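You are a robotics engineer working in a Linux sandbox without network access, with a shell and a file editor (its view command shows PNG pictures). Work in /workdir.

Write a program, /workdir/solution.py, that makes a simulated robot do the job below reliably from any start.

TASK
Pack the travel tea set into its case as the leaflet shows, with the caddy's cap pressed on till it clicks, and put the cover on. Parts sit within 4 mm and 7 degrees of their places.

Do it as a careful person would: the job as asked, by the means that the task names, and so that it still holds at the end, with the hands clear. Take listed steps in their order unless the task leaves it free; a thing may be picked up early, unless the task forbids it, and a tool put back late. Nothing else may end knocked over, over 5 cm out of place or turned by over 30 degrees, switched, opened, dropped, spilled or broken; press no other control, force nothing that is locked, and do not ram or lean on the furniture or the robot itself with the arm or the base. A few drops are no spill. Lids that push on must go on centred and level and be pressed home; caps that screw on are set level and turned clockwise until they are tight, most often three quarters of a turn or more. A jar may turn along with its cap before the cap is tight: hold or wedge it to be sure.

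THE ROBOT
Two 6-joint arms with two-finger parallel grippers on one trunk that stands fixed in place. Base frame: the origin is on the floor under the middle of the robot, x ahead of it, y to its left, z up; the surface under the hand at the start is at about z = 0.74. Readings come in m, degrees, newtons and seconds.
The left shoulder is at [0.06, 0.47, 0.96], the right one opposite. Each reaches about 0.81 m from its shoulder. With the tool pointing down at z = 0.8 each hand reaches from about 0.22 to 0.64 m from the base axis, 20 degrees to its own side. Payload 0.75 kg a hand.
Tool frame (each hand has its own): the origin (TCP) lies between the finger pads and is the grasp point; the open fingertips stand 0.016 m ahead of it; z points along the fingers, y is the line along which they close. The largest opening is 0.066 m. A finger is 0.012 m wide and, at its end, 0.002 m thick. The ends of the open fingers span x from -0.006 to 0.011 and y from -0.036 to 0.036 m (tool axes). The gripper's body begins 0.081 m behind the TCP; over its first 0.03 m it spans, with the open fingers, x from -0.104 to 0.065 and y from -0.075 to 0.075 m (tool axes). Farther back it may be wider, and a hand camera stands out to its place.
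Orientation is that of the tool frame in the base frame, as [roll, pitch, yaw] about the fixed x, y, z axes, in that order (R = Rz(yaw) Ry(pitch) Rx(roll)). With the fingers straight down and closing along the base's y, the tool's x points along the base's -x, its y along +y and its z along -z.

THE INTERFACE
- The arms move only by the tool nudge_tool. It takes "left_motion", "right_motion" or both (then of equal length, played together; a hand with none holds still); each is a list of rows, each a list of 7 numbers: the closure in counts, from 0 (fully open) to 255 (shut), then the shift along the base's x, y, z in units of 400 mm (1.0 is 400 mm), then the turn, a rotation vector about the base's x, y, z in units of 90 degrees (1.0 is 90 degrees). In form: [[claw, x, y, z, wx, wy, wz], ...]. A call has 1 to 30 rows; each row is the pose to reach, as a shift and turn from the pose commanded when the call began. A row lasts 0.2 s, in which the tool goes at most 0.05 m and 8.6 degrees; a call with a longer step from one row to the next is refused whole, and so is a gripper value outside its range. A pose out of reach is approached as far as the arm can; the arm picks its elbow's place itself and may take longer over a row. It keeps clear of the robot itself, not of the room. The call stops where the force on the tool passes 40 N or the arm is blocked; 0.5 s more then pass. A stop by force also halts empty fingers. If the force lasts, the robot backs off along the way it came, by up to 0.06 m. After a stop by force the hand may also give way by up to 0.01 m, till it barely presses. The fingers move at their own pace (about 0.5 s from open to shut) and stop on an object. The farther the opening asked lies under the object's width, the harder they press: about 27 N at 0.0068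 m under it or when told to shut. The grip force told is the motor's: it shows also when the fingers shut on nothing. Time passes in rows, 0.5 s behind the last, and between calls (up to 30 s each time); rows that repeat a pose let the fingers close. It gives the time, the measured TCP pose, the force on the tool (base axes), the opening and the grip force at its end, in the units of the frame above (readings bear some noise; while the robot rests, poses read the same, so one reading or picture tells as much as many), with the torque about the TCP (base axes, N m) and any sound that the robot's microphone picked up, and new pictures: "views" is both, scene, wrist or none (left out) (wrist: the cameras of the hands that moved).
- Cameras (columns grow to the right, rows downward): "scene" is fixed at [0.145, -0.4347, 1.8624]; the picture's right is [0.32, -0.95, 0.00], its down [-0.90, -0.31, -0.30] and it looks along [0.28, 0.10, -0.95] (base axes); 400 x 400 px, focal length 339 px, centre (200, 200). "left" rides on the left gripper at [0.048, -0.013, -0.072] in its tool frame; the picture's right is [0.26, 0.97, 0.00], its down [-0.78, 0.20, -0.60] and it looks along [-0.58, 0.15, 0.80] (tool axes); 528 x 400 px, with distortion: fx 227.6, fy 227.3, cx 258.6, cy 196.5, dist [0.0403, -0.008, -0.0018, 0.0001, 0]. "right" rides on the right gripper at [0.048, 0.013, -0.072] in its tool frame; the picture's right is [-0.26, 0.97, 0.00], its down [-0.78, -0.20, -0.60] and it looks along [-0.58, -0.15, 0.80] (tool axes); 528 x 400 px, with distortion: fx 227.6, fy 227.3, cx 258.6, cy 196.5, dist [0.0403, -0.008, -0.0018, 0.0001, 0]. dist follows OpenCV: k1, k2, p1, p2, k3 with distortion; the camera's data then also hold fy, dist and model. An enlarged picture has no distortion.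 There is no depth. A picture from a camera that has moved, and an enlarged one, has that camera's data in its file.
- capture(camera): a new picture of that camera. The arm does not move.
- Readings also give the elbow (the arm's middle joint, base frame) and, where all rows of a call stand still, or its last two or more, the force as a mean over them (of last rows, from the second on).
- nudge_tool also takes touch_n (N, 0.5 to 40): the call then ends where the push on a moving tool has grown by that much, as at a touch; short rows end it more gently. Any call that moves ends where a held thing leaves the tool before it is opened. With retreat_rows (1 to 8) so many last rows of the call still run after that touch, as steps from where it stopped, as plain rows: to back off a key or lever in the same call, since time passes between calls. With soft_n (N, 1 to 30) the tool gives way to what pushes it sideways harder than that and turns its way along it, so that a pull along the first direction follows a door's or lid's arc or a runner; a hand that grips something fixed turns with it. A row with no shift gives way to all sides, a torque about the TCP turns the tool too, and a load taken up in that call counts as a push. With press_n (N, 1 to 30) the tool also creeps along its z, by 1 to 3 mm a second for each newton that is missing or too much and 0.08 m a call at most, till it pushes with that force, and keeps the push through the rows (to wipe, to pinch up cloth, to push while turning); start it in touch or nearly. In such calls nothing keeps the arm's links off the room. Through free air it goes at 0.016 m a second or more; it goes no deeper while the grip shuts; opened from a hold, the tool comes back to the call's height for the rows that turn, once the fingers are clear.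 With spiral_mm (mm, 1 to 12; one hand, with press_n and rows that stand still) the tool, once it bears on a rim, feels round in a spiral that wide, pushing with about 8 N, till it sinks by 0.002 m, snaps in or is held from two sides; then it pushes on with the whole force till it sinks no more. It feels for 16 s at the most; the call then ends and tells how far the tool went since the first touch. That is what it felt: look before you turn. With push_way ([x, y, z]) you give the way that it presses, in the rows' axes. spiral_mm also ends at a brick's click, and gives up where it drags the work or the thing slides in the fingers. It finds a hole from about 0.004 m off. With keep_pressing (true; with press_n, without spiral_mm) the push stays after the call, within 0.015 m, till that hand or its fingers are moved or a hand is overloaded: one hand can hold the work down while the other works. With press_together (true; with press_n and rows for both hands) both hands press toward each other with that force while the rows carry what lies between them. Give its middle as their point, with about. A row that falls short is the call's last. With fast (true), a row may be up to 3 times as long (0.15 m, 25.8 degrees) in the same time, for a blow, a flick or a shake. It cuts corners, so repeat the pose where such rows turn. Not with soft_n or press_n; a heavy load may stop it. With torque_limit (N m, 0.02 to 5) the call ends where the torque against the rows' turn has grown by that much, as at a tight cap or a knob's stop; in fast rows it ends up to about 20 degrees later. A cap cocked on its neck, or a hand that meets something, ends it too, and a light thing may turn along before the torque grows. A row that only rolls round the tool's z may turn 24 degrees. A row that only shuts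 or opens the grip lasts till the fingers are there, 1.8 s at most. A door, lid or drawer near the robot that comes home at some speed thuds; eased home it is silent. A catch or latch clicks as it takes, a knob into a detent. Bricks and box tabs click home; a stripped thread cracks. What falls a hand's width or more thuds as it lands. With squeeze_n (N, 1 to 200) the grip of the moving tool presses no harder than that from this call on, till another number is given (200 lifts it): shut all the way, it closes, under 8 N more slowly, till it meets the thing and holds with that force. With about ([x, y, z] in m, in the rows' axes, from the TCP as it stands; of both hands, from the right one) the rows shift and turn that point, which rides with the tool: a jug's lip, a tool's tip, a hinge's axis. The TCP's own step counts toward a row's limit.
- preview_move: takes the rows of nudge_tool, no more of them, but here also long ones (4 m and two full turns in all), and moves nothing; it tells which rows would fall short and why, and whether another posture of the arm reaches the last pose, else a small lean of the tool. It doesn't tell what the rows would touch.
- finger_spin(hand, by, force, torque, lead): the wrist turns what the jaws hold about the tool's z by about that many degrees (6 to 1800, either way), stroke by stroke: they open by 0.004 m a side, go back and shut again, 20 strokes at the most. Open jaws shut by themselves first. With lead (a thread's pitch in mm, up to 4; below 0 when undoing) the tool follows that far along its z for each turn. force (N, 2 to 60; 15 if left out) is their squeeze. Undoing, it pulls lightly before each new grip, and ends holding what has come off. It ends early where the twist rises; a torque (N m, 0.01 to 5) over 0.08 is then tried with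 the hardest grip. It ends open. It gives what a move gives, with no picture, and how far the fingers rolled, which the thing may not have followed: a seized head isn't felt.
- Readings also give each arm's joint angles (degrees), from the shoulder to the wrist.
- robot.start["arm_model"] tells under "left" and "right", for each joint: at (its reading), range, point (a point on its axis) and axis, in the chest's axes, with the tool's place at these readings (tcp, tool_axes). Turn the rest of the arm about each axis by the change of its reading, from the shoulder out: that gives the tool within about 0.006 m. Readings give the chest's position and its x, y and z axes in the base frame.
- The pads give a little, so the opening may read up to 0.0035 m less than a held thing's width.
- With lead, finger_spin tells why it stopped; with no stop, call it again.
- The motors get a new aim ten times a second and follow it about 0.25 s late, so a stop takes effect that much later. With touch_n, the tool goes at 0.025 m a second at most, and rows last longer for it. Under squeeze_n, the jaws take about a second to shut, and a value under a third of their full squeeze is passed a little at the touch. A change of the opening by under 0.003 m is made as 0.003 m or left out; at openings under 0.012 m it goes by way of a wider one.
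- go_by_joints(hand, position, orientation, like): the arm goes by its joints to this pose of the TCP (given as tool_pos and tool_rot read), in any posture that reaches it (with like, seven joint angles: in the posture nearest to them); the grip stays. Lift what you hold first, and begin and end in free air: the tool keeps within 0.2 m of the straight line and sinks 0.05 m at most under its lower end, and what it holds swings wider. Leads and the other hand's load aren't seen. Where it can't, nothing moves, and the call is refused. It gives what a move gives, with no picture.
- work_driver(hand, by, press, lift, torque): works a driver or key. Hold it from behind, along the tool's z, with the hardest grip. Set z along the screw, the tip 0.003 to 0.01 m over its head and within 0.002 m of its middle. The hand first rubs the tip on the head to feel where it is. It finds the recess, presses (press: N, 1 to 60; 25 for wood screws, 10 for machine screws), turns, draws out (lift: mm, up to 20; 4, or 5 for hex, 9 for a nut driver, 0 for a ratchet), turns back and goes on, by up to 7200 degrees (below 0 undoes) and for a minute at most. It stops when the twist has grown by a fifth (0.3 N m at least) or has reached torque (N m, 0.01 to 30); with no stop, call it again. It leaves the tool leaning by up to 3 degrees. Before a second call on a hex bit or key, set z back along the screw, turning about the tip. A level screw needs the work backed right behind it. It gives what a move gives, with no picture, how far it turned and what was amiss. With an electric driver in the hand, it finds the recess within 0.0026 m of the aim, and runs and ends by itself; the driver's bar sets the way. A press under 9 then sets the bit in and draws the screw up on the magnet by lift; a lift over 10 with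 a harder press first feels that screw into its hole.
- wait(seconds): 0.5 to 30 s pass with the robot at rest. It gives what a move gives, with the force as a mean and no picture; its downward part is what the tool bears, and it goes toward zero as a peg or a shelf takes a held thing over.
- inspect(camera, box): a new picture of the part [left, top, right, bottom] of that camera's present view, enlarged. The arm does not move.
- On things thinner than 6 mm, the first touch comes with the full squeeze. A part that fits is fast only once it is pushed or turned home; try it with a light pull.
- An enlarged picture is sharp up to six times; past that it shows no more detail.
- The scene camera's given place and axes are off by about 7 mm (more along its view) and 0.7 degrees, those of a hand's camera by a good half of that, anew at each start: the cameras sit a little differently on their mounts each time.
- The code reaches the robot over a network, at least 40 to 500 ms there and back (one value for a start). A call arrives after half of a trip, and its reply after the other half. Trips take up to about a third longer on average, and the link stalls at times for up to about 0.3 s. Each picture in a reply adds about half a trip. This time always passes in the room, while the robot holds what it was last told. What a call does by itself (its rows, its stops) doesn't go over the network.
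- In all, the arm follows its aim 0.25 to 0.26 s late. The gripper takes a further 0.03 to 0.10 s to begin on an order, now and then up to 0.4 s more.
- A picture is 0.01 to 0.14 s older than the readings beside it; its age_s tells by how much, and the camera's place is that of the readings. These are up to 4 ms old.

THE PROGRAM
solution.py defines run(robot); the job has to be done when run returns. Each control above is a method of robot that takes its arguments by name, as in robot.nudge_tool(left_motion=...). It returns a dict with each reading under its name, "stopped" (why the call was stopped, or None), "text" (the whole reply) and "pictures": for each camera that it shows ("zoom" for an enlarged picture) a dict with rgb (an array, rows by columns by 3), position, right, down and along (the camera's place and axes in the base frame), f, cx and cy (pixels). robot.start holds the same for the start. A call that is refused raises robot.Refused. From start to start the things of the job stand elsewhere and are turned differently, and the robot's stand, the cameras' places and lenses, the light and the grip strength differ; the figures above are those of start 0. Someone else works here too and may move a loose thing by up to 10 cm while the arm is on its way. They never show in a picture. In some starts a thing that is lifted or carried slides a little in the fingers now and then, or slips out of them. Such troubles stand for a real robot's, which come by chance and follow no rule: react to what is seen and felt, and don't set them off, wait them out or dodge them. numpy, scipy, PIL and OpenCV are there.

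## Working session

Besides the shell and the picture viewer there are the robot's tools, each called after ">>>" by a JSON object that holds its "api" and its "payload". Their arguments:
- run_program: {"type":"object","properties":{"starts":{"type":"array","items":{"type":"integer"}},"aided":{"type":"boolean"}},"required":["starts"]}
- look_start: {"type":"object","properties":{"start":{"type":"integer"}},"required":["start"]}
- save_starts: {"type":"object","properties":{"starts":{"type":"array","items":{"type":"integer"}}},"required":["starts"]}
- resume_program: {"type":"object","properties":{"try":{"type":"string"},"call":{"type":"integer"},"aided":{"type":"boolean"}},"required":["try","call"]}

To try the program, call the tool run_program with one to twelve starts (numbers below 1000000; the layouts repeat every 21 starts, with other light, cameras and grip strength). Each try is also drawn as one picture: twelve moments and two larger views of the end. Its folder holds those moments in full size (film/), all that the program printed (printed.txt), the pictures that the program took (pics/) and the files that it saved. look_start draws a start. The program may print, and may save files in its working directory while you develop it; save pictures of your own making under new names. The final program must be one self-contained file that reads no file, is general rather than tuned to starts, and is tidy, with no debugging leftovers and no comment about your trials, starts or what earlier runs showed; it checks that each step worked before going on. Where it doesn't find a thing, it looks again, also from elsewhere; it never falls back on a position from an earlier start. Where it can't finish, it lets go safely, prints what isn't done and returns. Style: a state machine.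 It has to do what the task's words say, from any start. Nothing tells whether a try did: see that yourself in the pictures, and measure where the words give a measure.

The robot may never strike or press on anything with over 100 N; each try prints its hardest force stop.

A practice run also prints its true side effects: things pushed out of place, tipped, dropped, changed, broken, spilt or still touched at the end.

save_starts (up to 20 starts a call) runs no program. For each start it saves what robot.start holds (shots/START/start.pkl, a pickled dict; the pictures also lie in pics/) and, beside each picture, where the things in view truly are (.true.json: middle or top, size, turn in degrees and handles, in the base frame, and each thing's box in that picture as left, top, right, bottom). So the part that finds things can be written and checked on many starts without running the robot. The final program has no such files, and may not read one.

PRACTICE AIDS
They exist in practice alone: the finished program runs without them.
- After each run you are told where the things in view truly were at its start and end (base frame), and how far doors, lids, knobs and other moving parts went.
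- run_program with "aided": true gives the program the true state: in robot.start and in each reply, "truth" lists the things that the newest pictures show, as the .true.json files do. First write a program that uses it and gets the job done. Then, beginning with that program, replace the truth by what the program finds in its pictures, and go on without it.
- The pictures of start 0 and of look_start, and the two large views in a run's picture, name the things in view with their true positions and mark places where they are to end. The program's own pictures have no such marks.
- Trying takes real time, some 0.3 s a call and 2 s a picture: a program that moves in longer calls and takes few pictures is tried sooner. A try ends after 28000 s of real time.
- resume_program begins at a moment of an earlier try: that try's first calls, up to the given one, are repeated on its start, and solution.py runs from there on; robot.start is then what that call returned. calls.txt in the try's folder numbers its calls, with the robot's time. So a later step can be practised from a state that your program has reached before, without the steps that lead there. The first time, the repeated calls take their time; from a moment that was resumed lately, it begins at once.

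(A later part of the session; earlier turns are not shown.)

```bash
cd /workdir; wc -l src/*.py; ls runs | tail -20
```

```text
  152 src/a_core.py
  278 src/b_shapes.py
  240 src/c_view.py
   69 src/d_map.py
  153 src/e_arm.py
  316 src/f_find.py
  236 src/g_plan.py
  396 src/h_job.py
 1840 total
018_start4
018_start6
018_start7
018_start8
018_start9
019_start0
019_start1
019_start16
019_start3
020_start10
020_start11
020_start12
020_start13
020_start19
020_start42
020_start5
020_start58
021_start5
022_start12
022_start5
```

```bash
cd /workdir; cat src/h_job.py
```

```text
# ---------------------------------------------------------------- the job

# Hand poses for a look at the whole worktop: x, y, z, azimuth and tilt of the fingers.
VIEWPOINTS = {
    "left": [(0.33, 0.25, 1.03, 0, -10), (0.44, 0.26, 1.00, -20, -20), (0.52, 0.30, 0.97, -10, 5),
             (0.44, 0.24, 0.99, 55, -5), (0.40, 0.13, 0.99, -5, -15), (0.32, 0.05, 1.02, -10, -10),
             (0.50, 0.12, 0.96, -38, 12), (0.35, 0.09, 1.00, -52, -10), (0.44, 0.22, 0.98, -115, -5)],
    "right": [(0.46, -0.58, 1.03, -20, -15), (0.34, -0.54, 1.07, 0, -10), (0.43, -0.28, 1.01, -50, -5),
              (0.33, -0.22, 1.03, 0, -10), (0.42, -0.23, 1.00, 30, -20), (0.34, -0.09, 1.00, 52, -10),
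              (0.48, -0.12, 0.96, 40, 12), (0.43, -0.25, 0.98, 115, -5)]}
STEPS = [["scoop"], [name for name in PARTS if "cup" in name], ["pot", "pitcher", "caddy"], ["cap"], ["infuser"], ["lid"], ["cover"]]


class Job:
    """The state machine: each state is a method that returns the next state, or None at the end."""

    def __init__(self, robot):
        self.arms, self.refused = [Arm(robot, hand) for hand in HANDS], robot.Refused
        self.scene, self.tries, self.done = Scene(self.arms), collections.Counter(), []
        self.arm, self.name, self.leg = self.arms[0], None, None
        # While a thing is held: the tool's pose in its frame as last seen, and as when it last lay firm.
        self.grip = self.grasped = None

    def run(self):
        state = self.survey
        while state:
            state = self.step(state)
        left = [name for name in SEATS if name not in self.done]
        print("Not done: " + ", ".join(left) if left else "The set is packed and covered.")

    def step(self, state):
        try:
            return state()
        except (Blocked, self.refused):
            self.tries["blocked"] += 1
            return self.recover if self.tries["blocked"] < 15 else self.finish if self.tries["blocked"] < 18 else None

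    # -------- the thing in hand

    @property
    def body(self):
        return self.scene.bodies[self.name]

    @property
    def parent(self):
        """What the thing is about to be set on, unless that is a free spot."""
        return SEATS[self.name][0] if self.leg.goal is None else None

    @property
    def depth(self):
        """How far the thing has to go in."""
        return SEATS[self.name][2] * MM if self.parent else 0.0

    def holding(self):
        return abs(self.arm.width + 1.5 * MM - HOLDS[self.name][2]) < 5 * MM

    def slid(self):
        """Whether the grip is no longer the one that the leg was planned for."""
        change = log6(inv(self.leg.grip) @ self.grip)
        return norm(change[:3]) > 7 * MM or norm(change[3:]) > 6 * DEG

    def rest(self):
        """The pose in which the thing is to be left."""
        planned = self.leg.leave @ inv(self.leg.grip)
        if not self.parent:
            return planned
        seat = self.scene.seat(self.name)
        if self.body.shape.round:
            return pose(levelled(planned)[:3, :3], seat[:3, 3])
        return max(equivalents(self.name, seat, self.arm), key=lambda T: T[:3, 0] @ planned[:3, 0])

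    def aim(self, height):
        """The tool pose that holds the thing at a height over its place."""
        return shifted(self.rest(), height * UP) @ self.grip

    def gap(self):
        """How far the highest point of the thing's foot is from being down."""
        return foot(self.body.shape, inv(self.rest()) @ self.arm.tool @ inv(self.grip))

    # -------- moving and looking

    def cloud(self):
        """Points on the working hand and on what it holds."""
        cloud = hand_cloud(self.arm.width)
        return cloud if self.grip is None else np.r_[cloud, load_cloud(self.body.shape, self.grip)]

    def lift(self):
        """Take the working hand up till it clears all that stands on the table."""
        T = raised(self.arm.tool, self.cloud())
        if T[2, 3] > self.arm.tool[2, 3] + 3 * MM:
            self.arm.follow(self.arm.solve(self.arm.drawn_in(between(self.arm.tool, T, 9)))[0])

    def travel(self, T):
        """Take the working hand over everything to a tool pose, or to above it."""
        self.lift()
        cloud, bodies = self.cloud(), self.scene.others(None if self.grip is None else self.name)
        self.arm.follow(route(self.arm, self.arm.drawn_in(raised(T, cloud)), cloud, bodies))

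    def park(self, arm):
        self.arm, side = arm, arm.side
        T = pose(pointing(side * 45 * DEG), arm.given_base[:3, 3] + [0.21, side * 0.21, 0.08])
        if norm((arm.tool - T)[:3, 3]) > 0.06:
            self.travel(T)

    def use(self, arm, opening):
        """Get the other arm out of an arm's way, and open this one's fingers."""
        self.park(self.arms[1 - self.arms.index(arm)])
        self.arm = arm
        if abs(arm.width - opening) > 2 * MM:
            self.lift()
            arm.grip(opening)

    def tour(self, count):
        """Take both hands to their viewpoints in turn, a little differently each time."""
        aside = (count + 1) % 3 - 1
        for arm in self.arms:
            self.use(arm, OPEN)
            for x, y, z, azimuth, tilt in VIEWPOINTS[arm.hand]:
                self.travel(pose(pointing((azimuth + 12 * aside) * DEG, tilt * DEG), (x, y + 0.03 * aside, z)))
                yield arm

    def look(self, focus=None):
        """Update the scene and the grip from a new shot. Returns the shot and the fits made in it."""
        shot, scene = self.arm.look(), self.scene
        shot.mask_fingers()
        if self.grip is None:
            return shot, scene.observe(shot, None, focus)
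        fit, slid = in_hand(shot, self.name, self.grasped, scene.others(self.name) if self.name in PARTS else ())
        fits = {self.name: fit} if fit.support > 0.6 else {}
        self.grip = inv(fit.T) @ shot.tool if fits else self.grip
        self.grasped = self.grip if slid else self.grasped
        scene.put(self.name, shot.tool @ inv(self.grip))
        fits.update(scene.observe(shot, self.name, focus))
        shot.mask(self.body.shape, shot.tool @ inv(self.grip))
        return shot, fits

    def confirm(self, name):
        """Look at a thing; if it does not show where it should, look for it round about. Returns
        whether it is still within a few millimetres and degrees of where it was taken to be."""
        before = self.scene.bodies[name].T
        shot, fits = self.look(name)
        if name not in fits:
            self.scene.find([shot], [name], around(before[:3, 3], 0.13))
        change = self.scene.bodies[name].T - before
        turned = change[:3, 2] if SHAPES[name].round else change[:3, :3] * 0.7
        return name not in self.scene.lost and norm(change[:3, 3]) < 0.012 and norm(turned) < 8 * DEG

    def push(self, T):
        """Press down at a tool pose, harder and harder till the cap snaps home, and ease off."""
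        for depth in np.arange(3, 31, 3) * MM:
            if "snap" in self.arm.heard or self.arm.push > 26:
                break
            self.arm.follow(self.arm.solve(shifted(T, -depth * UP)[None])[0], learn=0)
        self.arm.straight(self.arm.tool, learn=0)

    # -------- states

    def survey(self):
        """Find everything from all viewpoints."""
        self.scene = Scene(self.arms)
        self.scene.survey([arm.look() for arm in self.tour(self.tries["survey"])])
        self.tries["survey"] += 1
        return self.select if "case" in self.scene.bodies else self.survey if self.tries["survey"] < 3 else self.finish

    def select(self):
        """Choose the next thing in the leaflet's order, and how to take it."""
        scene, tries = self.scene, self.tries
        step = next(filter(None, ([name for name in step if name not in self.done] for step in STEPS)), [])
        for name in ("case", *SEATS) if step else ():
            if name in scene.lost and tries["search", name] < (6 if name in ("case", *step) else 2):
                self.name = name
                return self.search
        ready = [name for name in step if name not in scene.lost and tries[name] < 9]
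        if not ready or "case" in scene.lost:
            return self.finish
        for name in ready:
            if scene.seated(name):
                self.name = name
                return self.accept
        self.leg = plan(scene, self.arms, self.name) if self.name in ready else None
        self.leg = self.leg or min(filter(None, (plan(scene, self.arms, name) for name in ready)),
                                   key=lambda leg: leg.cost, default=None)
        self.name = self.leg.name if self.leg else ready[0]
        tries[self.name] += 1
        if not self.leg:
            return self.make_room
        return self.preview if self.parent in PARTS or self.name == "cover" else self.approach

    def make_room(self):
        """No grip will do: look at the thing afresh, and the next time move a neighbour away."""
        scene, places = self.scene, np.array([self.body.middle, self.scene.seat(self.name)[:3, 3]])
        self.tries["room"] += 1
        if self.tries["room"] % 2:
            scene.lost.add(self.name)
            return self.select
        apart = {body.name: norm(places - body.middle, axis=1).min()
                 for body in scene.others(self.name, *scene.packed) if body.name in PARTS}
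        near = sorted((name for name in apart if apart[name] < 0.15), key=apart.get)
        self.leg = next(filter(None, (plan(scene, self.arms, name, aside=True) for name in near)), None)
        self.name = self.leg.name if self.leg else self.name
        return self.approach if self.leg else self.select

    def search(self):
        """Look for a lost thing round where it was, and every other time from all viewpoints."""
        scene, name, shots = self.scene, self.name, []
        self.tries["search", name] += 1
        if name in scene.bodies and self.tries["search", name] % 2:
            point = self.body.middle * [1, 1, 0] + (TABLE + 0.02) * UP
            options = {arm: outlooks(arm, point, scene.others()) for arm in self.arms}
            self.use(min(options, key=lambda arm: options[arm][1]), OPEN)
            for T in options[self.arm][0]:
                self.travel(T)
                shots.append(self.look()[0])
            area = around(point, 0.16)
        else:
            shots = [self.look()[0] for _ in self.tour(self.tries["search", name] // 2)]
            area = AREAS.get(name, WORKTOP)
        scene.find(shots, scene.lost.intersection(PARTS) if name in PARTS else [name], area)
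        if name not in scene.lost:
            self.tries["search", name] += self.tries["search", name] % 2
        return self.select

    def preview(self):
        """Look at a seat that the thing will hide, from where the hand will be."""
        self.use(self.leg.arm, OPEN)
        self.travel(shifted(self.leg.leave, (self.depth + 0.02) * UP))
        if not self.confirm("case"):
            return self.select
        if self.parent != "case":
            self.look(self.parent)
        return self.approach

    def approach(self):
        """Bring the open fingers round the thing, looking at it on the way."""
        leg, arm, (_, depth, _, opening) = self.leg, self.leg.arm, HOLDS[self.name]
        hold = inv(leg.origin) @ leg.take

        def take():
            if not self.body.shape.round:
                return self.body.T @ hold
            swing = Rotation.from_rotvec(np.cross(leg.origin[:3, 2], self.body.T[:3, 2])).as_matrix()
            return pose(swing @ leg.origin[:3, :3], self.body.T[:3, 3]) @ hold

        self.use(arm, opening)
        self.travel(backed(take(), BACK_OFF))
        for by in (BACK_OFF, 0.03):
            arm.straight(arm.drawn_in(backed(take(), by)))
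            if not self.confirm(self.name):
                return self.select
        leg.take, leg.origin = take(), self.body.T
        arm.settle(backed(leg.take, depth + 0.01), 1.2 * MM)
        return self.grasp if arm.settle(leg.take, 1.8 * MM, learn=4.5 * MM) < 4.5 * MM else self.withdraw

    def grasp(self):
        grip = pinched(self.name, self.leg.grip @ inv(self.leg.take) @ self.arm.tool)
        self.arm.grip(0.0)
        if not self.holding():
            self.arm.grip(HOLDS[self.name][3])
            return self.withdraw
        self.grip = self.grasped = grip
        return self.carry

    def withdraw(self):
        """Back off from a grasp that did not come about."""
        self.arm.shunned.append(self.leg.take)
        self.arm.straight(self.arm.drawn_in(backed(self.arm.tool, BACK_OFF)), learn=0)
        self.confirm(self.name)
        return self.select

    def carry(self):
        """Lift the thing, see how it lies in the fingers, and take it over its place."""
        self.lift()
        self.look()
        if self.slid():
            self.leg = diverted(self.scene, self.leg, self.grip, aside=False)
        self.travel(self.aim(0.0))
        return self.line_up if self.holding() else self.recover

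    def line_up(self):
        """Bring the thing down to just over its place by eye."""
        arm, scene, before = self.arm, self.scene, self.scene.bodies["case"].T
        for height in (22 * MM, 7 * MM, None) if self.parent else (12 * MM, None):
            shot, fits = self.look("case" if self.parent else None)
            if self.parent and "case" in scene.strays:
                scene.find([shot], ["case"], around(before[:3, 3], 0.13))
            if self.parent and ("case" in scene.lost or self.name not in fits):
                return self.retry
            if self.slid() or norm((scene.bodies["case"].T - before)[:3, 3]) > 0.012:
                self.leg = diverted(scene, self.leg, self.grip, aside=False)
                return self.carry
            if height:
                arm.straight(arm.drawn_in(self.aim(self.depth + height)))
        return self.insert if self.parent else self.set_down

    def set_down(self):
        """Lower the thing onto a free spot till it stands."""
        for height in (6 * MM, -1.5 * MM):
            self.arm.straight(self.aim(height), 0.004, learn=0)
            if self.arm.tool[2, 3] > self.aim(height)[2, 3] + 4 * MM:
                break
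        return self.release

    def insert(self):
        """Lower the thing into its seat. Where it meets a rim, circle on that to find the way in."""
        arm, depth = self.arm, self.depth
        arm.heard = ""
        arm.settle(self.aim(depth + 3.5 * MM), 0.9 * MM)
        for radius in (0.0, 1.7, 3.2):
            entry = self.aim(max(depth - 7 * MM, -2 * MM))
            if radius:
                arm.follow(arm.solve(pose(None, circle(radius, 0, 14)[:, :3]) @ entry)[0], learn=0)
            arm.straight(entry, 0.004, learn=0)
            if self.gap() < depth - 3 * MM:
                arm.straight(self.aim(-2 * MM), 0.004, learn=0)
                self.look()
                if self.gap() < max(2.8 * MM, 0.35 * depth):
                    if self.name == "cap":
                        self.push(self.aim(0.0))
                    return self.release
        return self.release if "snap" in arm.heard else self.retry

    def retry(self):
        """The thing has not gone in: try again, and every third time set it aside for a new grip."""
        self.tries["retry", self.name] += 1
        if self.tries["retry", self.name] % 3 == 0 or "case" in self.scene.lost:
            self.leg = diverted(self.scene, self.leg, self.grip, aside=True)
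        return self.carry

    def release(self):
        arm = self.arm
        self.scene.put(self.name, arm.tool @ inv(self.grip))
        if not self.parent:
            self.scene.enter(self.name, self.scene.flat(self.name, self.body.T) if self.name == "scoop" else self.body.T)
        arm.straight(arm.tool, learn=0)
        self.grip = None
        arm.grip(min(HOLDS[self.name][2] + LET_GO, OPEN))
        arm.straight(arm.drawn_in(backed(arm.tool, 0.05)), 0.008, learn=0)
        return self.check

    def check(self):
        """See where the thing has come to rest."""
        self.confirm(self.name)
        if self.name == "cap" and "snap" in self.arm.heard:
            self.scene.put(self.name, self.scene.seat(self.name))
        return self.select

    def accept(self):
        """A thing sits where it belongs. The cap also has to have snapped home."""
        if self.name == "cap" and not any("snap" in arm.heard for arm in self.arms) and self.tries["press"] < 2:
            return self.press
        self.scene.pack(self.name)
        self.done.append(self.name)
        return self.select

    def press(self):
        """Push the cap home with the shut fingertips."""
        arm, R = self.leg.arm, self.leg.leave[:3, :3]
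        corner = np.array([PAD_X - 5.1 * np.clip(R[2, 0] / 0.1, -1, 1), 0.0, TIP]) * MM
        touch = pose(R, apply(self.body.T, self.body.shape.height * UP) - R @ corner)
        self.tries["press"] += 1
        self.use(arm, 0.0)
        self.travel(shifted(touch, 0.02 * UP))
        arm.settle(shifted(touch, 5 * MM * UP), 1.2 * MM)
        self.push(touch)
        arm.straight(arm.drawn_in(shifted(touch, 0.04 * UP)), learn=0)
        arm.grip(OPEN)
        return self.check

    def recover(self):
        """After a stop: rise, and go on with what is in the hand, or look for what has left it."""
        if self.leg:
            self.leg.arm.shunned.append(self.leg.take if self.grip is None else self.leg.leave)
        if self.grip is not None and not self.holding():
            self.scene.put(self.name, self.arm.tool @ inv(self.grip))
            self.scene.lost.add(self.name)
            self.grip = None
        self.lift()
        if self.grip is not None:
            return self.retry
        return self.select if "case" in self.scene.bodies else self.survey

    def finish(self):
        """Put back whatever is still held, and take both hands clear."""
        if self.grip is not None:
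            self.travel(self.leg.take)
            self.arm.straight(self.leg.take, 0.006, learn=0)
            self.grip = None
            self.arm.grip(OPEN)
        for arm in sorted(self.arms, key=lambda arm: arm is not self.arm):
            self.park(arm)


def run(robot):
    Job(robot).run()
```

```bash
cd /workdir; cat src/f_find.py
```

```text
# ---------------------------------------------------------------- finding and tracking things

TABLE = 0.74
WORKTOP = ((0.24, 0.76), (-0.45, 0.46))
AREAS = {"case": ((0.3, 0.7), (-0.5, 0.2)), "board": ((0.35, 0.65), (-0.15, 0.42)), "cover": ((0.3, 0.7), (-0.85, -0.25)),
         "basket": ((0.46, 0.66), (0.15, 0.75)), "leaflet": ((0.68, 0.9), (-0.5, 0.1))}
SHAPES = {"case": CASE, "board": BOARD, "cover": COVER, "basket": BASKET, "leaflet": LEAFLET, **PARTS}
ROLLS = (0, -20, 20, -42, 42)
STANDING, ASKEW = spread(15, 0.15, 15, rise=0.3), spread(15, 15)


def yaws(step, span=(0, 360)):
    return turn(2, np.arange(*span, step) * DEG)


def lattice(area, step, z, rotations=np.eye(3)[None]):
    """Poses on a grid over ranges of x and y, with each of some rotations."""
    places = np.stack(np.meshgrid(*(np.arange(*span, step) for span in area), [z]), -1).reshape(-1, 1, 3)
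    return pose(rotations, places).reshape(-1, 4, 4)


def around(point, reach):
    return [(point[k] - reach, point[k] + reach) for k in (0, 1)]


def peaks(shots, patches, poses, count, apart, others=()):
    """The poses that agree best with the shots' colours and lie well apart, each nudged to its best."""
    score, result = likeness(shots, patches, poses), []
    step = spread(0.12 * apart / MM, 0.0, 4.0, 0.0)
    while len(result) < count and score.max(initial=0) > 0.1:
        T = poses[score.argmax()]
        score[norm(poses[:, :2, 3] - T[:2, 3], axis=1) < apart] = 0
        trials = pose(None, T[:3, 3]) @ exp6(Fit.DRAWS[::8] * step) @ pose(T[:3, :3])
        fine = likeness(shots, patches, trials, others)
        result.append((fine.max(), trials[fine.argmax()]))
    return sorted(result, key=lambda entry: -entry[0])


def viewers(shots, shape, T, count):
    """Up to so many of the shots that show a shape best."""
    points = apply(T, shape.points[::max(1, len(shape.points) // 40)])
    merit = [shot.shows(points).mean() / norm(shot.camera[:3, 3] - points.mean(0)) for shot in shots]
    return [shots[i] for i in np.argsort(merit)[::-1][:count] if merit[i] > 0.3]


def toppled(shape, R):
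    """How a part rests when tipped over by a rotation: its pose over the origin, and its patches."""
    rest = pose(R, np.r_[-(R @ shape.middle)[:2], -(shape.points @ R[2]).min()])
    ring = circle(1.0, 0.0, 20)[:, :3] / MM
    reach = (apply(rest, shape.points) @ ring.T).max(0)[:, None] + 8 * MM
    patches = [(points, normals, (paints[0] + " lit",)) for points, normals, paints in shape.patches[-2::-1]]
    if not shape.round:
        patches = [(points, normals @ R, paints) for points, normals, paints in shape.patches[:-1]]
    return rest, patches + [(apply(inv(rest), reach * ring), unit(ring + 0.3 * UP) @ R, GROUND)]


def foot(shape, T):
    """The height of the highest point of a shape's foot."""
    return T[2, 3] + norm(T[2, :2] * shape.corners[-1, :2])


def pinched(name, grip):
    """A grip (the tool's pose in a thing's frame) once the fingers have centred and squared the thing."""
    T = inv(grip)
    if not SHAPES[name].round:
        T = pose(turn(2, np.arctan(T[0, 1] / T[1, 1]))) @ T
    return inv(shifted(T, [0.0, -apply(T, apply(grip, TIP * MM * UP) * [1, 0, 1])[1], 0.0]))


def in_hand(shot, name, grip, others):
    """A fit of a held thing, and whether it has slid from a grip: it can only do so between the pads."""
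    shape, start = SHAPES[name], shot.tool @ inv(grip)
    pads = shot.tool @ pose(None, (PAD_X * MM, 0.0, 0.012))
    firm = Fit([shot], shape, start, np.r_[1.2 * MM, 0.4 * MM, 1.2 * MM, 1.2 * DEG, 1.5 * DEG, 0.5 * DEG], others, pads)
    best, loose = firm, np.r_[3 * MM, 0.5 * MM, 3 * MM, 3 * DEG, 5 * DEG, 0.5 * DEG]
    for slide, angle in itertools.product((0, 6, 12), (0, -10, 10, -22, 22)):
        if best.support < 0.85 or not (slide or angle):
            slid = pads @ pose(turn(1, angle * DEG), slide * MM * UP) @ inv(pads) @ start
            best = max(best, Fit([shot], shape, slid, loose, others, pads), key=lambda fit: fit.support)
    return (best, True) if best.support > max(firm.support + 0.07, 0.7) else (firm, False)


class Scene:
    """The bodies in the room, kept up to date from every picture."""

    def __init__(self, arms):
        self.map, self.shapes, self.bodies, self.packed = Map(arms), dict(SHAPES), {}, {}
        self.lost, self.strays = set(), set()

    def others(self, *names):
        """The bodies whose places are known, but for those named. With the case goes what is in it."""
        gone = self.lost.union(names)
        gone.update(self.packed if "case" in gone else ())
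        return [body for name, body in self.bodies.items() if name not in gone]

    def seat(self, name):
        """The pose in which a thing belongs."""
        parent, place, _ = SEATS[name]
        return levelled(self.bodies[parent].T) @ pose(None, np.array(place) * MM)

    def awaited(self, name):
        """Whether a thing has a seat that is ready for it."""
        return name in SEATS and SEATS[name][0] in ("case", *self.packed) and "case" in self.bodies

    def seated(self, name):
        """Whether a thing is down in its seat. It cannot sit too deep, however it may look."""
        shape, off = SHAPES[name], inv(self.seat(name)) @ self.bodies[name].T
        miss = apply(off, shape.middle) - shape.middle
        return name not in self.lost and norm(miss[:2]) < 3.8 * MM and foot(shape, off) < 3.8 * MM and lean(off) < 6 * DEG

    def pack(self, name):
        """From now on a thing rides with the case, upright and within the play of its seat."""
        body, seat = self.bodies[name], self.seat(name)
        miss = (apply(body.T, body.shape.height * UP) - seat[:3, 3]) * [1, 1, 0]
        T = pose(levelled(body.T)[:3, :3], seat[:3, 3] + unit(miss) * min(norm(miss), 1.4 * MM))
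        self.packed[name] = inv(levelled(self.bodies["case"].T)) @ T
        self.shapes["case"] = self.bodies["case"].shape = filled(self.packed)
        self.carry_along()

    def level(self, points):
        """The height of the table, the board or the case at some places."""
        level = np.full(points.shape[:-1], TABLE)
        for body in self.others(*PARTS, "cover", "basket", "leaflet"):
            level[body.gap(points * [1, 1, 0] + (TABLE + 4 * MM) * UP) < 0] = TABLE + body.shape.height
        return level

    def flat(self, name, T):
        """The pose in which a thing would stand upright at a pose's place."""
        place = apply(T, SHAPES[name].middle)
        place[2] = self.level(place) if name in PARTS else TABLE
        if self.awaited(name) and norm(place[:2] - self.seat(name)[:2, 3]) < 5 * MM:
            place[2] = self.seat(name)[2, 3]
        return pose(levelled(T)[:3, :3] if SHAPES[name].round else turn(2, heading(T)), place)

    def put(self, name, T, sigma=ASKEW):
        """Take a body to be at a pose, whatever was known of it."""
        body = self.bodies.setdefault(name, Body(name, self.shapes[name], T))
        body.T = T
        self.map.assume(body, sigma)
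        self.lost.discard(name)

    def enter(self, name, T):
        """Put a body flat on the ground if it nearly is so, and else as it is."""
        flat = self.flat(name, T)
        if lean(T) < 6 * DEG and abs(flat[2, 3] - T[2, 3]) < 3.5 * MM:
            self.put(name, flat, STANDING)
        else:
            self.put(name, T)
        self.carry_along()

    def carry_along(self):
        for name, place in self.packed.items():
            self.put(name, self.bodies["case"].T @ place, spread(1.0, 0.3, 5, rise=0.5))

    def sightings(self, shots, sigma, names):
        """Fit the named bodies in each shot, near where they are taken to be."""
        result = []
        for name in names:
            body = self.bodies[name]
            for shot in viewers(shots, body.shape, body.T, 6 if name in PARTS else len(shots)):
                fit = Fit([shot], body.shape, body.T, sigma, self.others(name))
                if fit.support > 0.55 and fit.count > 30:
                    result.append(sighting(shot, body, fit))
        return result

    def find_cameras(self, shots):
        """Find how each camera sits on its hand, from the fingers' edges."""
        found = []
        for shot in shots:
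            fit = max((Fit([shot], shot.fingers, shot.camera @ inv(mount), spread(6, 0.45))
                       for mount in (shot.arm.mount, shot.arm.given_mount)), key=lambda fit: fit.support)
            if fit.support > 0.75:
                fit.information *= 0.2
                found.append(sighting(shot, None, fit))
                self.map.solve(found)
        self.map.solve(found, keep=True)
        for shot in shots:
            shot.mask_fingers()

    def find_landmark(self, shots, name, twin):
        """Find the case or the board while the arms' readings are still some degrees off.
        Its twin is the turn after which it looks much the same."""
        shape, options = SHAPES[name], []
        for _, found in peaks(shots, shape.patches, lattice(AREAS[name], 0.025, TABLE, yaws(12)), 1, 0.08):
            for T in (found, found @ pose(turn(2, twin))):
                fits = []
                near = lattice(around(T[:3, 3], 0.045), 0.013, TABLE, T[:3, :3] @ yaws(6, (-12, 13)))
                for shot in viewers(shots, shape, T, 8):
                    for _, start in peaks([shot], shape.patches, near, 1, 0.05):
                        fit = Fit([shot], shape, Fit([shot], shape, start, spread(8, 3.5, rise=15)).T, spread(4, 2, rise=8))
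                        if fit.support > 0.6 and fit.count > 60:
                            fits.append((shot, fit))
                options.append((sum(fit.count * (fit.support - 0.5) for _, fit in fits), T, fits))
        _, T, fits = max(options, key=lambda option: option[0], default=(0, None, []))
        if fits:
            self.enter(name, T)
        return [sighting(shot, self.bodies[name], fit) for shot, fit in fits]

    def judge(self, shots, name, T):
        """A thing's pose near a guess, with a score from its edges and colours.
        It is taken to stand flat unless a tilted pose fits clearly better."""
        shape, others = self.shapes[name], self.others(name)
        shots, tipped = viewers(shots, shape, T, 5), shape.round and lean(T) > 35 * DEG
        patches = toppled(shape, T[:3, :3])[1] if tipped else shape.patches

        def rated(start, sigma, trust, patches=patches):
            fit = Fit(shots, shape, start, sigma, others)
            merit = trust * fit.support * (fit.support > 0.5) * likeness(shots, patches, fit.T[None], others)[0]
            return merit, fit.support, fit.T

        if not shape.outlines and not len(shape.edges):
            return likeness(shots, patches, T[None], others)[0], T
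        flat = self.flat(name, T)
        options = [] if tipped else [rated(flat, spread(15 if name == "basket" else 5, 0.3, 6, rise=0.7), 1.0)]
        if name == "scoop" and options[0][1] < 0.85:
            for roll in (*ROLLS, 180):
                rest, rolled = toppled(shape, turn(0, roll * DEG))
                options.append(rated(flat @ rest, spread(3, 3, 5, rise=2), 0.9 - abs(roll) / 1500, rolled))
        elif shape.round and (tipped or options[0][1] < 0.8):
            middle = pose(None, shape.middle)
            for draws in Fit.DRAWS.reshape(-1, 4, 6).swapaxes(0, 1):
                trials = T @ middle @ exp6(draws * spread(4, 12, 4)) @ inv(middle)
                options.append(rated(trials[likeness(shots, patches, trials).argmax()], spread(2.5, 6), 0.87))
            options.append(rated(max(options, key=lambda option: option[0])[2], spread(1.5, 4), 0.87))
        return max(options, key=lambda option: option[0])[::2]

    def candidates(self, shots, name, area, tilt):
        """Likely poses of a thing within an area, standing or tipped over, each with its score."""
        shape, result = self.shapes[name], []
        rest, patches = toppled(shape, turn(0, tilt)) if tilt else (np.eye(4), shape.patches)
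        if name in PARTS:
            rotations = yaws(360) if shape.round and tilt in (0, np.pi) else yaws(20 if shape.round else 12)
            poses, apart = lattice(area, 0.01 if tilt else 0.007, TABLE + 4 * MM, rotations), 0.03
            if name in self.bodies:
                poses[:, 2, 3] = np.maximum(self.level(poses[:, :3, 3]), poses[:, 2, 3])
            for body in self.others(name, "board"):
                poses = poses[body.gap(poses[:, :3, 3] + 10 * MM * UP) > (20 if body.name == "leaflet" else 6) * MM]
        else:
            poses, apart = lattice(area, 0.02, TABLE, yaws(10)), 0.06
        for score, T in peaks(shots, patches, poses @ rest, 8 if tilt else 4, apart, self.others(name)):
            if score > max([0.25] + [entry[0] for entry in result]):
                result.append((*self.judge(shots, name, T), name))
        return result

    def find(self, shots, names, area):
        """Look for things where they were or belong, and then all over an area, standing and lying."""
        names, found = list(names), []
        self.lost.update(names)
        for name in filter(self.bodies.get, names):
            last = self.bodies[name].T
            guesses = [last] + ([pose(levelled(last)[:3, :3], self.seat(name)[:3, 3])] if self.awaited(name) else [])
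            found += [(*self.judge(shots, name, T), name) for T in guesses]
        for tilts, needed in (((), 0.6), ((0,), 0.42), ((55,), 0.42), ((90, 180), 0.3)):
            found += [entry for name in names for tilt in tilts if SHAPES[name].round or not tilt
                      for entry in self.candidates(shots, name, area, tilt * DEG)]
            for score, T, name in sorted(found, key=lambda entry: -entry[0]):
                middle, rivals = apply(T, SHAPES[name].middle), self.others("board", "case", *self.packed)
                if name in names and score > needed and all(body.gap(middle) > 4 * MM for body in rivals):
                    self.enter(name, T)
                    names.remove(name)

    def survey(self, shots):
        """Calibrate the arms on the case and the board, and find everything else."""
        self.find_cameras(shots)
        self.map.solve(self.find_landmark(shots, "case", np.pi) + self.find_landmark(shots, "board", np.pi / 2))
        if "case" not in self.bodies:
            return
        for sigma in (spread(6, 1.5), spread(3, 1.0)):
            self.map.solve(self.sightings(shots, sigma, list(self.bodies)))
        for name in ("cover", "basket", "leaflet"):
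            self.find(shots, [name], AREAS[name])
        self.find(shots, PARTS, WORKTOP)
        for sigma, keep in ((spread(2.5, 1.5), False), (spread(1.5, 1.0), True)):
            self.map.solve(self.sightings(shots, sigma, [body.name for body in self.others("basket", "leaflet")]), keep)

    def track(self, shot, body, loose):
        """A body's fit in a shot. A loose part may have been nudged or tilted, and the scoop may lie rolled."""
        shape, others = body.shape, self.others(body.name)
        firm, starts = Fit([shot], shape, body.T, spread(2.0, 0.8), others, shot.tool), [body.T] * loose
        if loose and body.name == "scoop":
            starts += [self.flat("scoop", body.T) @ toppled(shape, turn(0, roll * DEG))[0] for roll in ROLLS]
        best = max([firm] + [Fit([shot], shape, T, spread(4, 4), others) for T in starts],
                   key=lambda fit: fit.support - 0.025 * (lean(fit.T) > 6.5 * DEG) + 0.02 * (fit is firm))
        if best.support > 0.7 and norm(best.T[:3, 2] - body.T[:3, 2]) > 6.5 * DEG:
            self.enter(body.name, best.T)
        return best

    def observe(self, shot, held, focus):
        """Bring the map and the arm's calibration up to date with a shot, and return the fits made.
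        The body in focus may have been nudged; any other that plainly is not where it should be is lost."""
        seen, fits, self.strays = [], {}, set()
        for body in self.others("basket", "leaflet", held, *(set(self.packed) - {focus})):
            if norm(body.middle - shot.camera[:3, 3]) < 0.3 + body.shape.size:
                fit = self.track(shot, body, body.name == focus and focus in PARTS and focus not in self.packed)
                if fit.count > 30 and fit.support > 0.58 + 3 / fit.count:
                    seen.append(sighting(shot, body, fit))
                    fits[body.name] = fit
                elif fit.count > 30 and fit.support < 0.48 and body.name not in ("board", *self.packed):
                    self.strays.add(body.name)
        for _, body, there, information in seen:
            error = log6(inv(shot.camera @ there) @ body.T)
            if error @ inv(inv(information) + np.diag(spread(1.5, 2.0) ** 2)) @ error > 9:
                self.map.loosen(body, spread(5, 0.0, 3, rise=0.0))
            elif body.name == focus:
                self.map.loosen(body, spread(1.0, 0.0, 0.4, rise=0.0))
        self.map.solve(seen, keep=True)
        shot.arm.play = shot.play
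        if focus in self.packed and focus in fits:
            self.pack(focus)
        self.carry_along()
        for name in self.strays - {"case"}:
            if likeness([shot], self.shapes[name].patches[:-1], self.bodies[name].T[None], self.others(name))[0] < 0.2:
                self.lost.add(name)
        return fits
```

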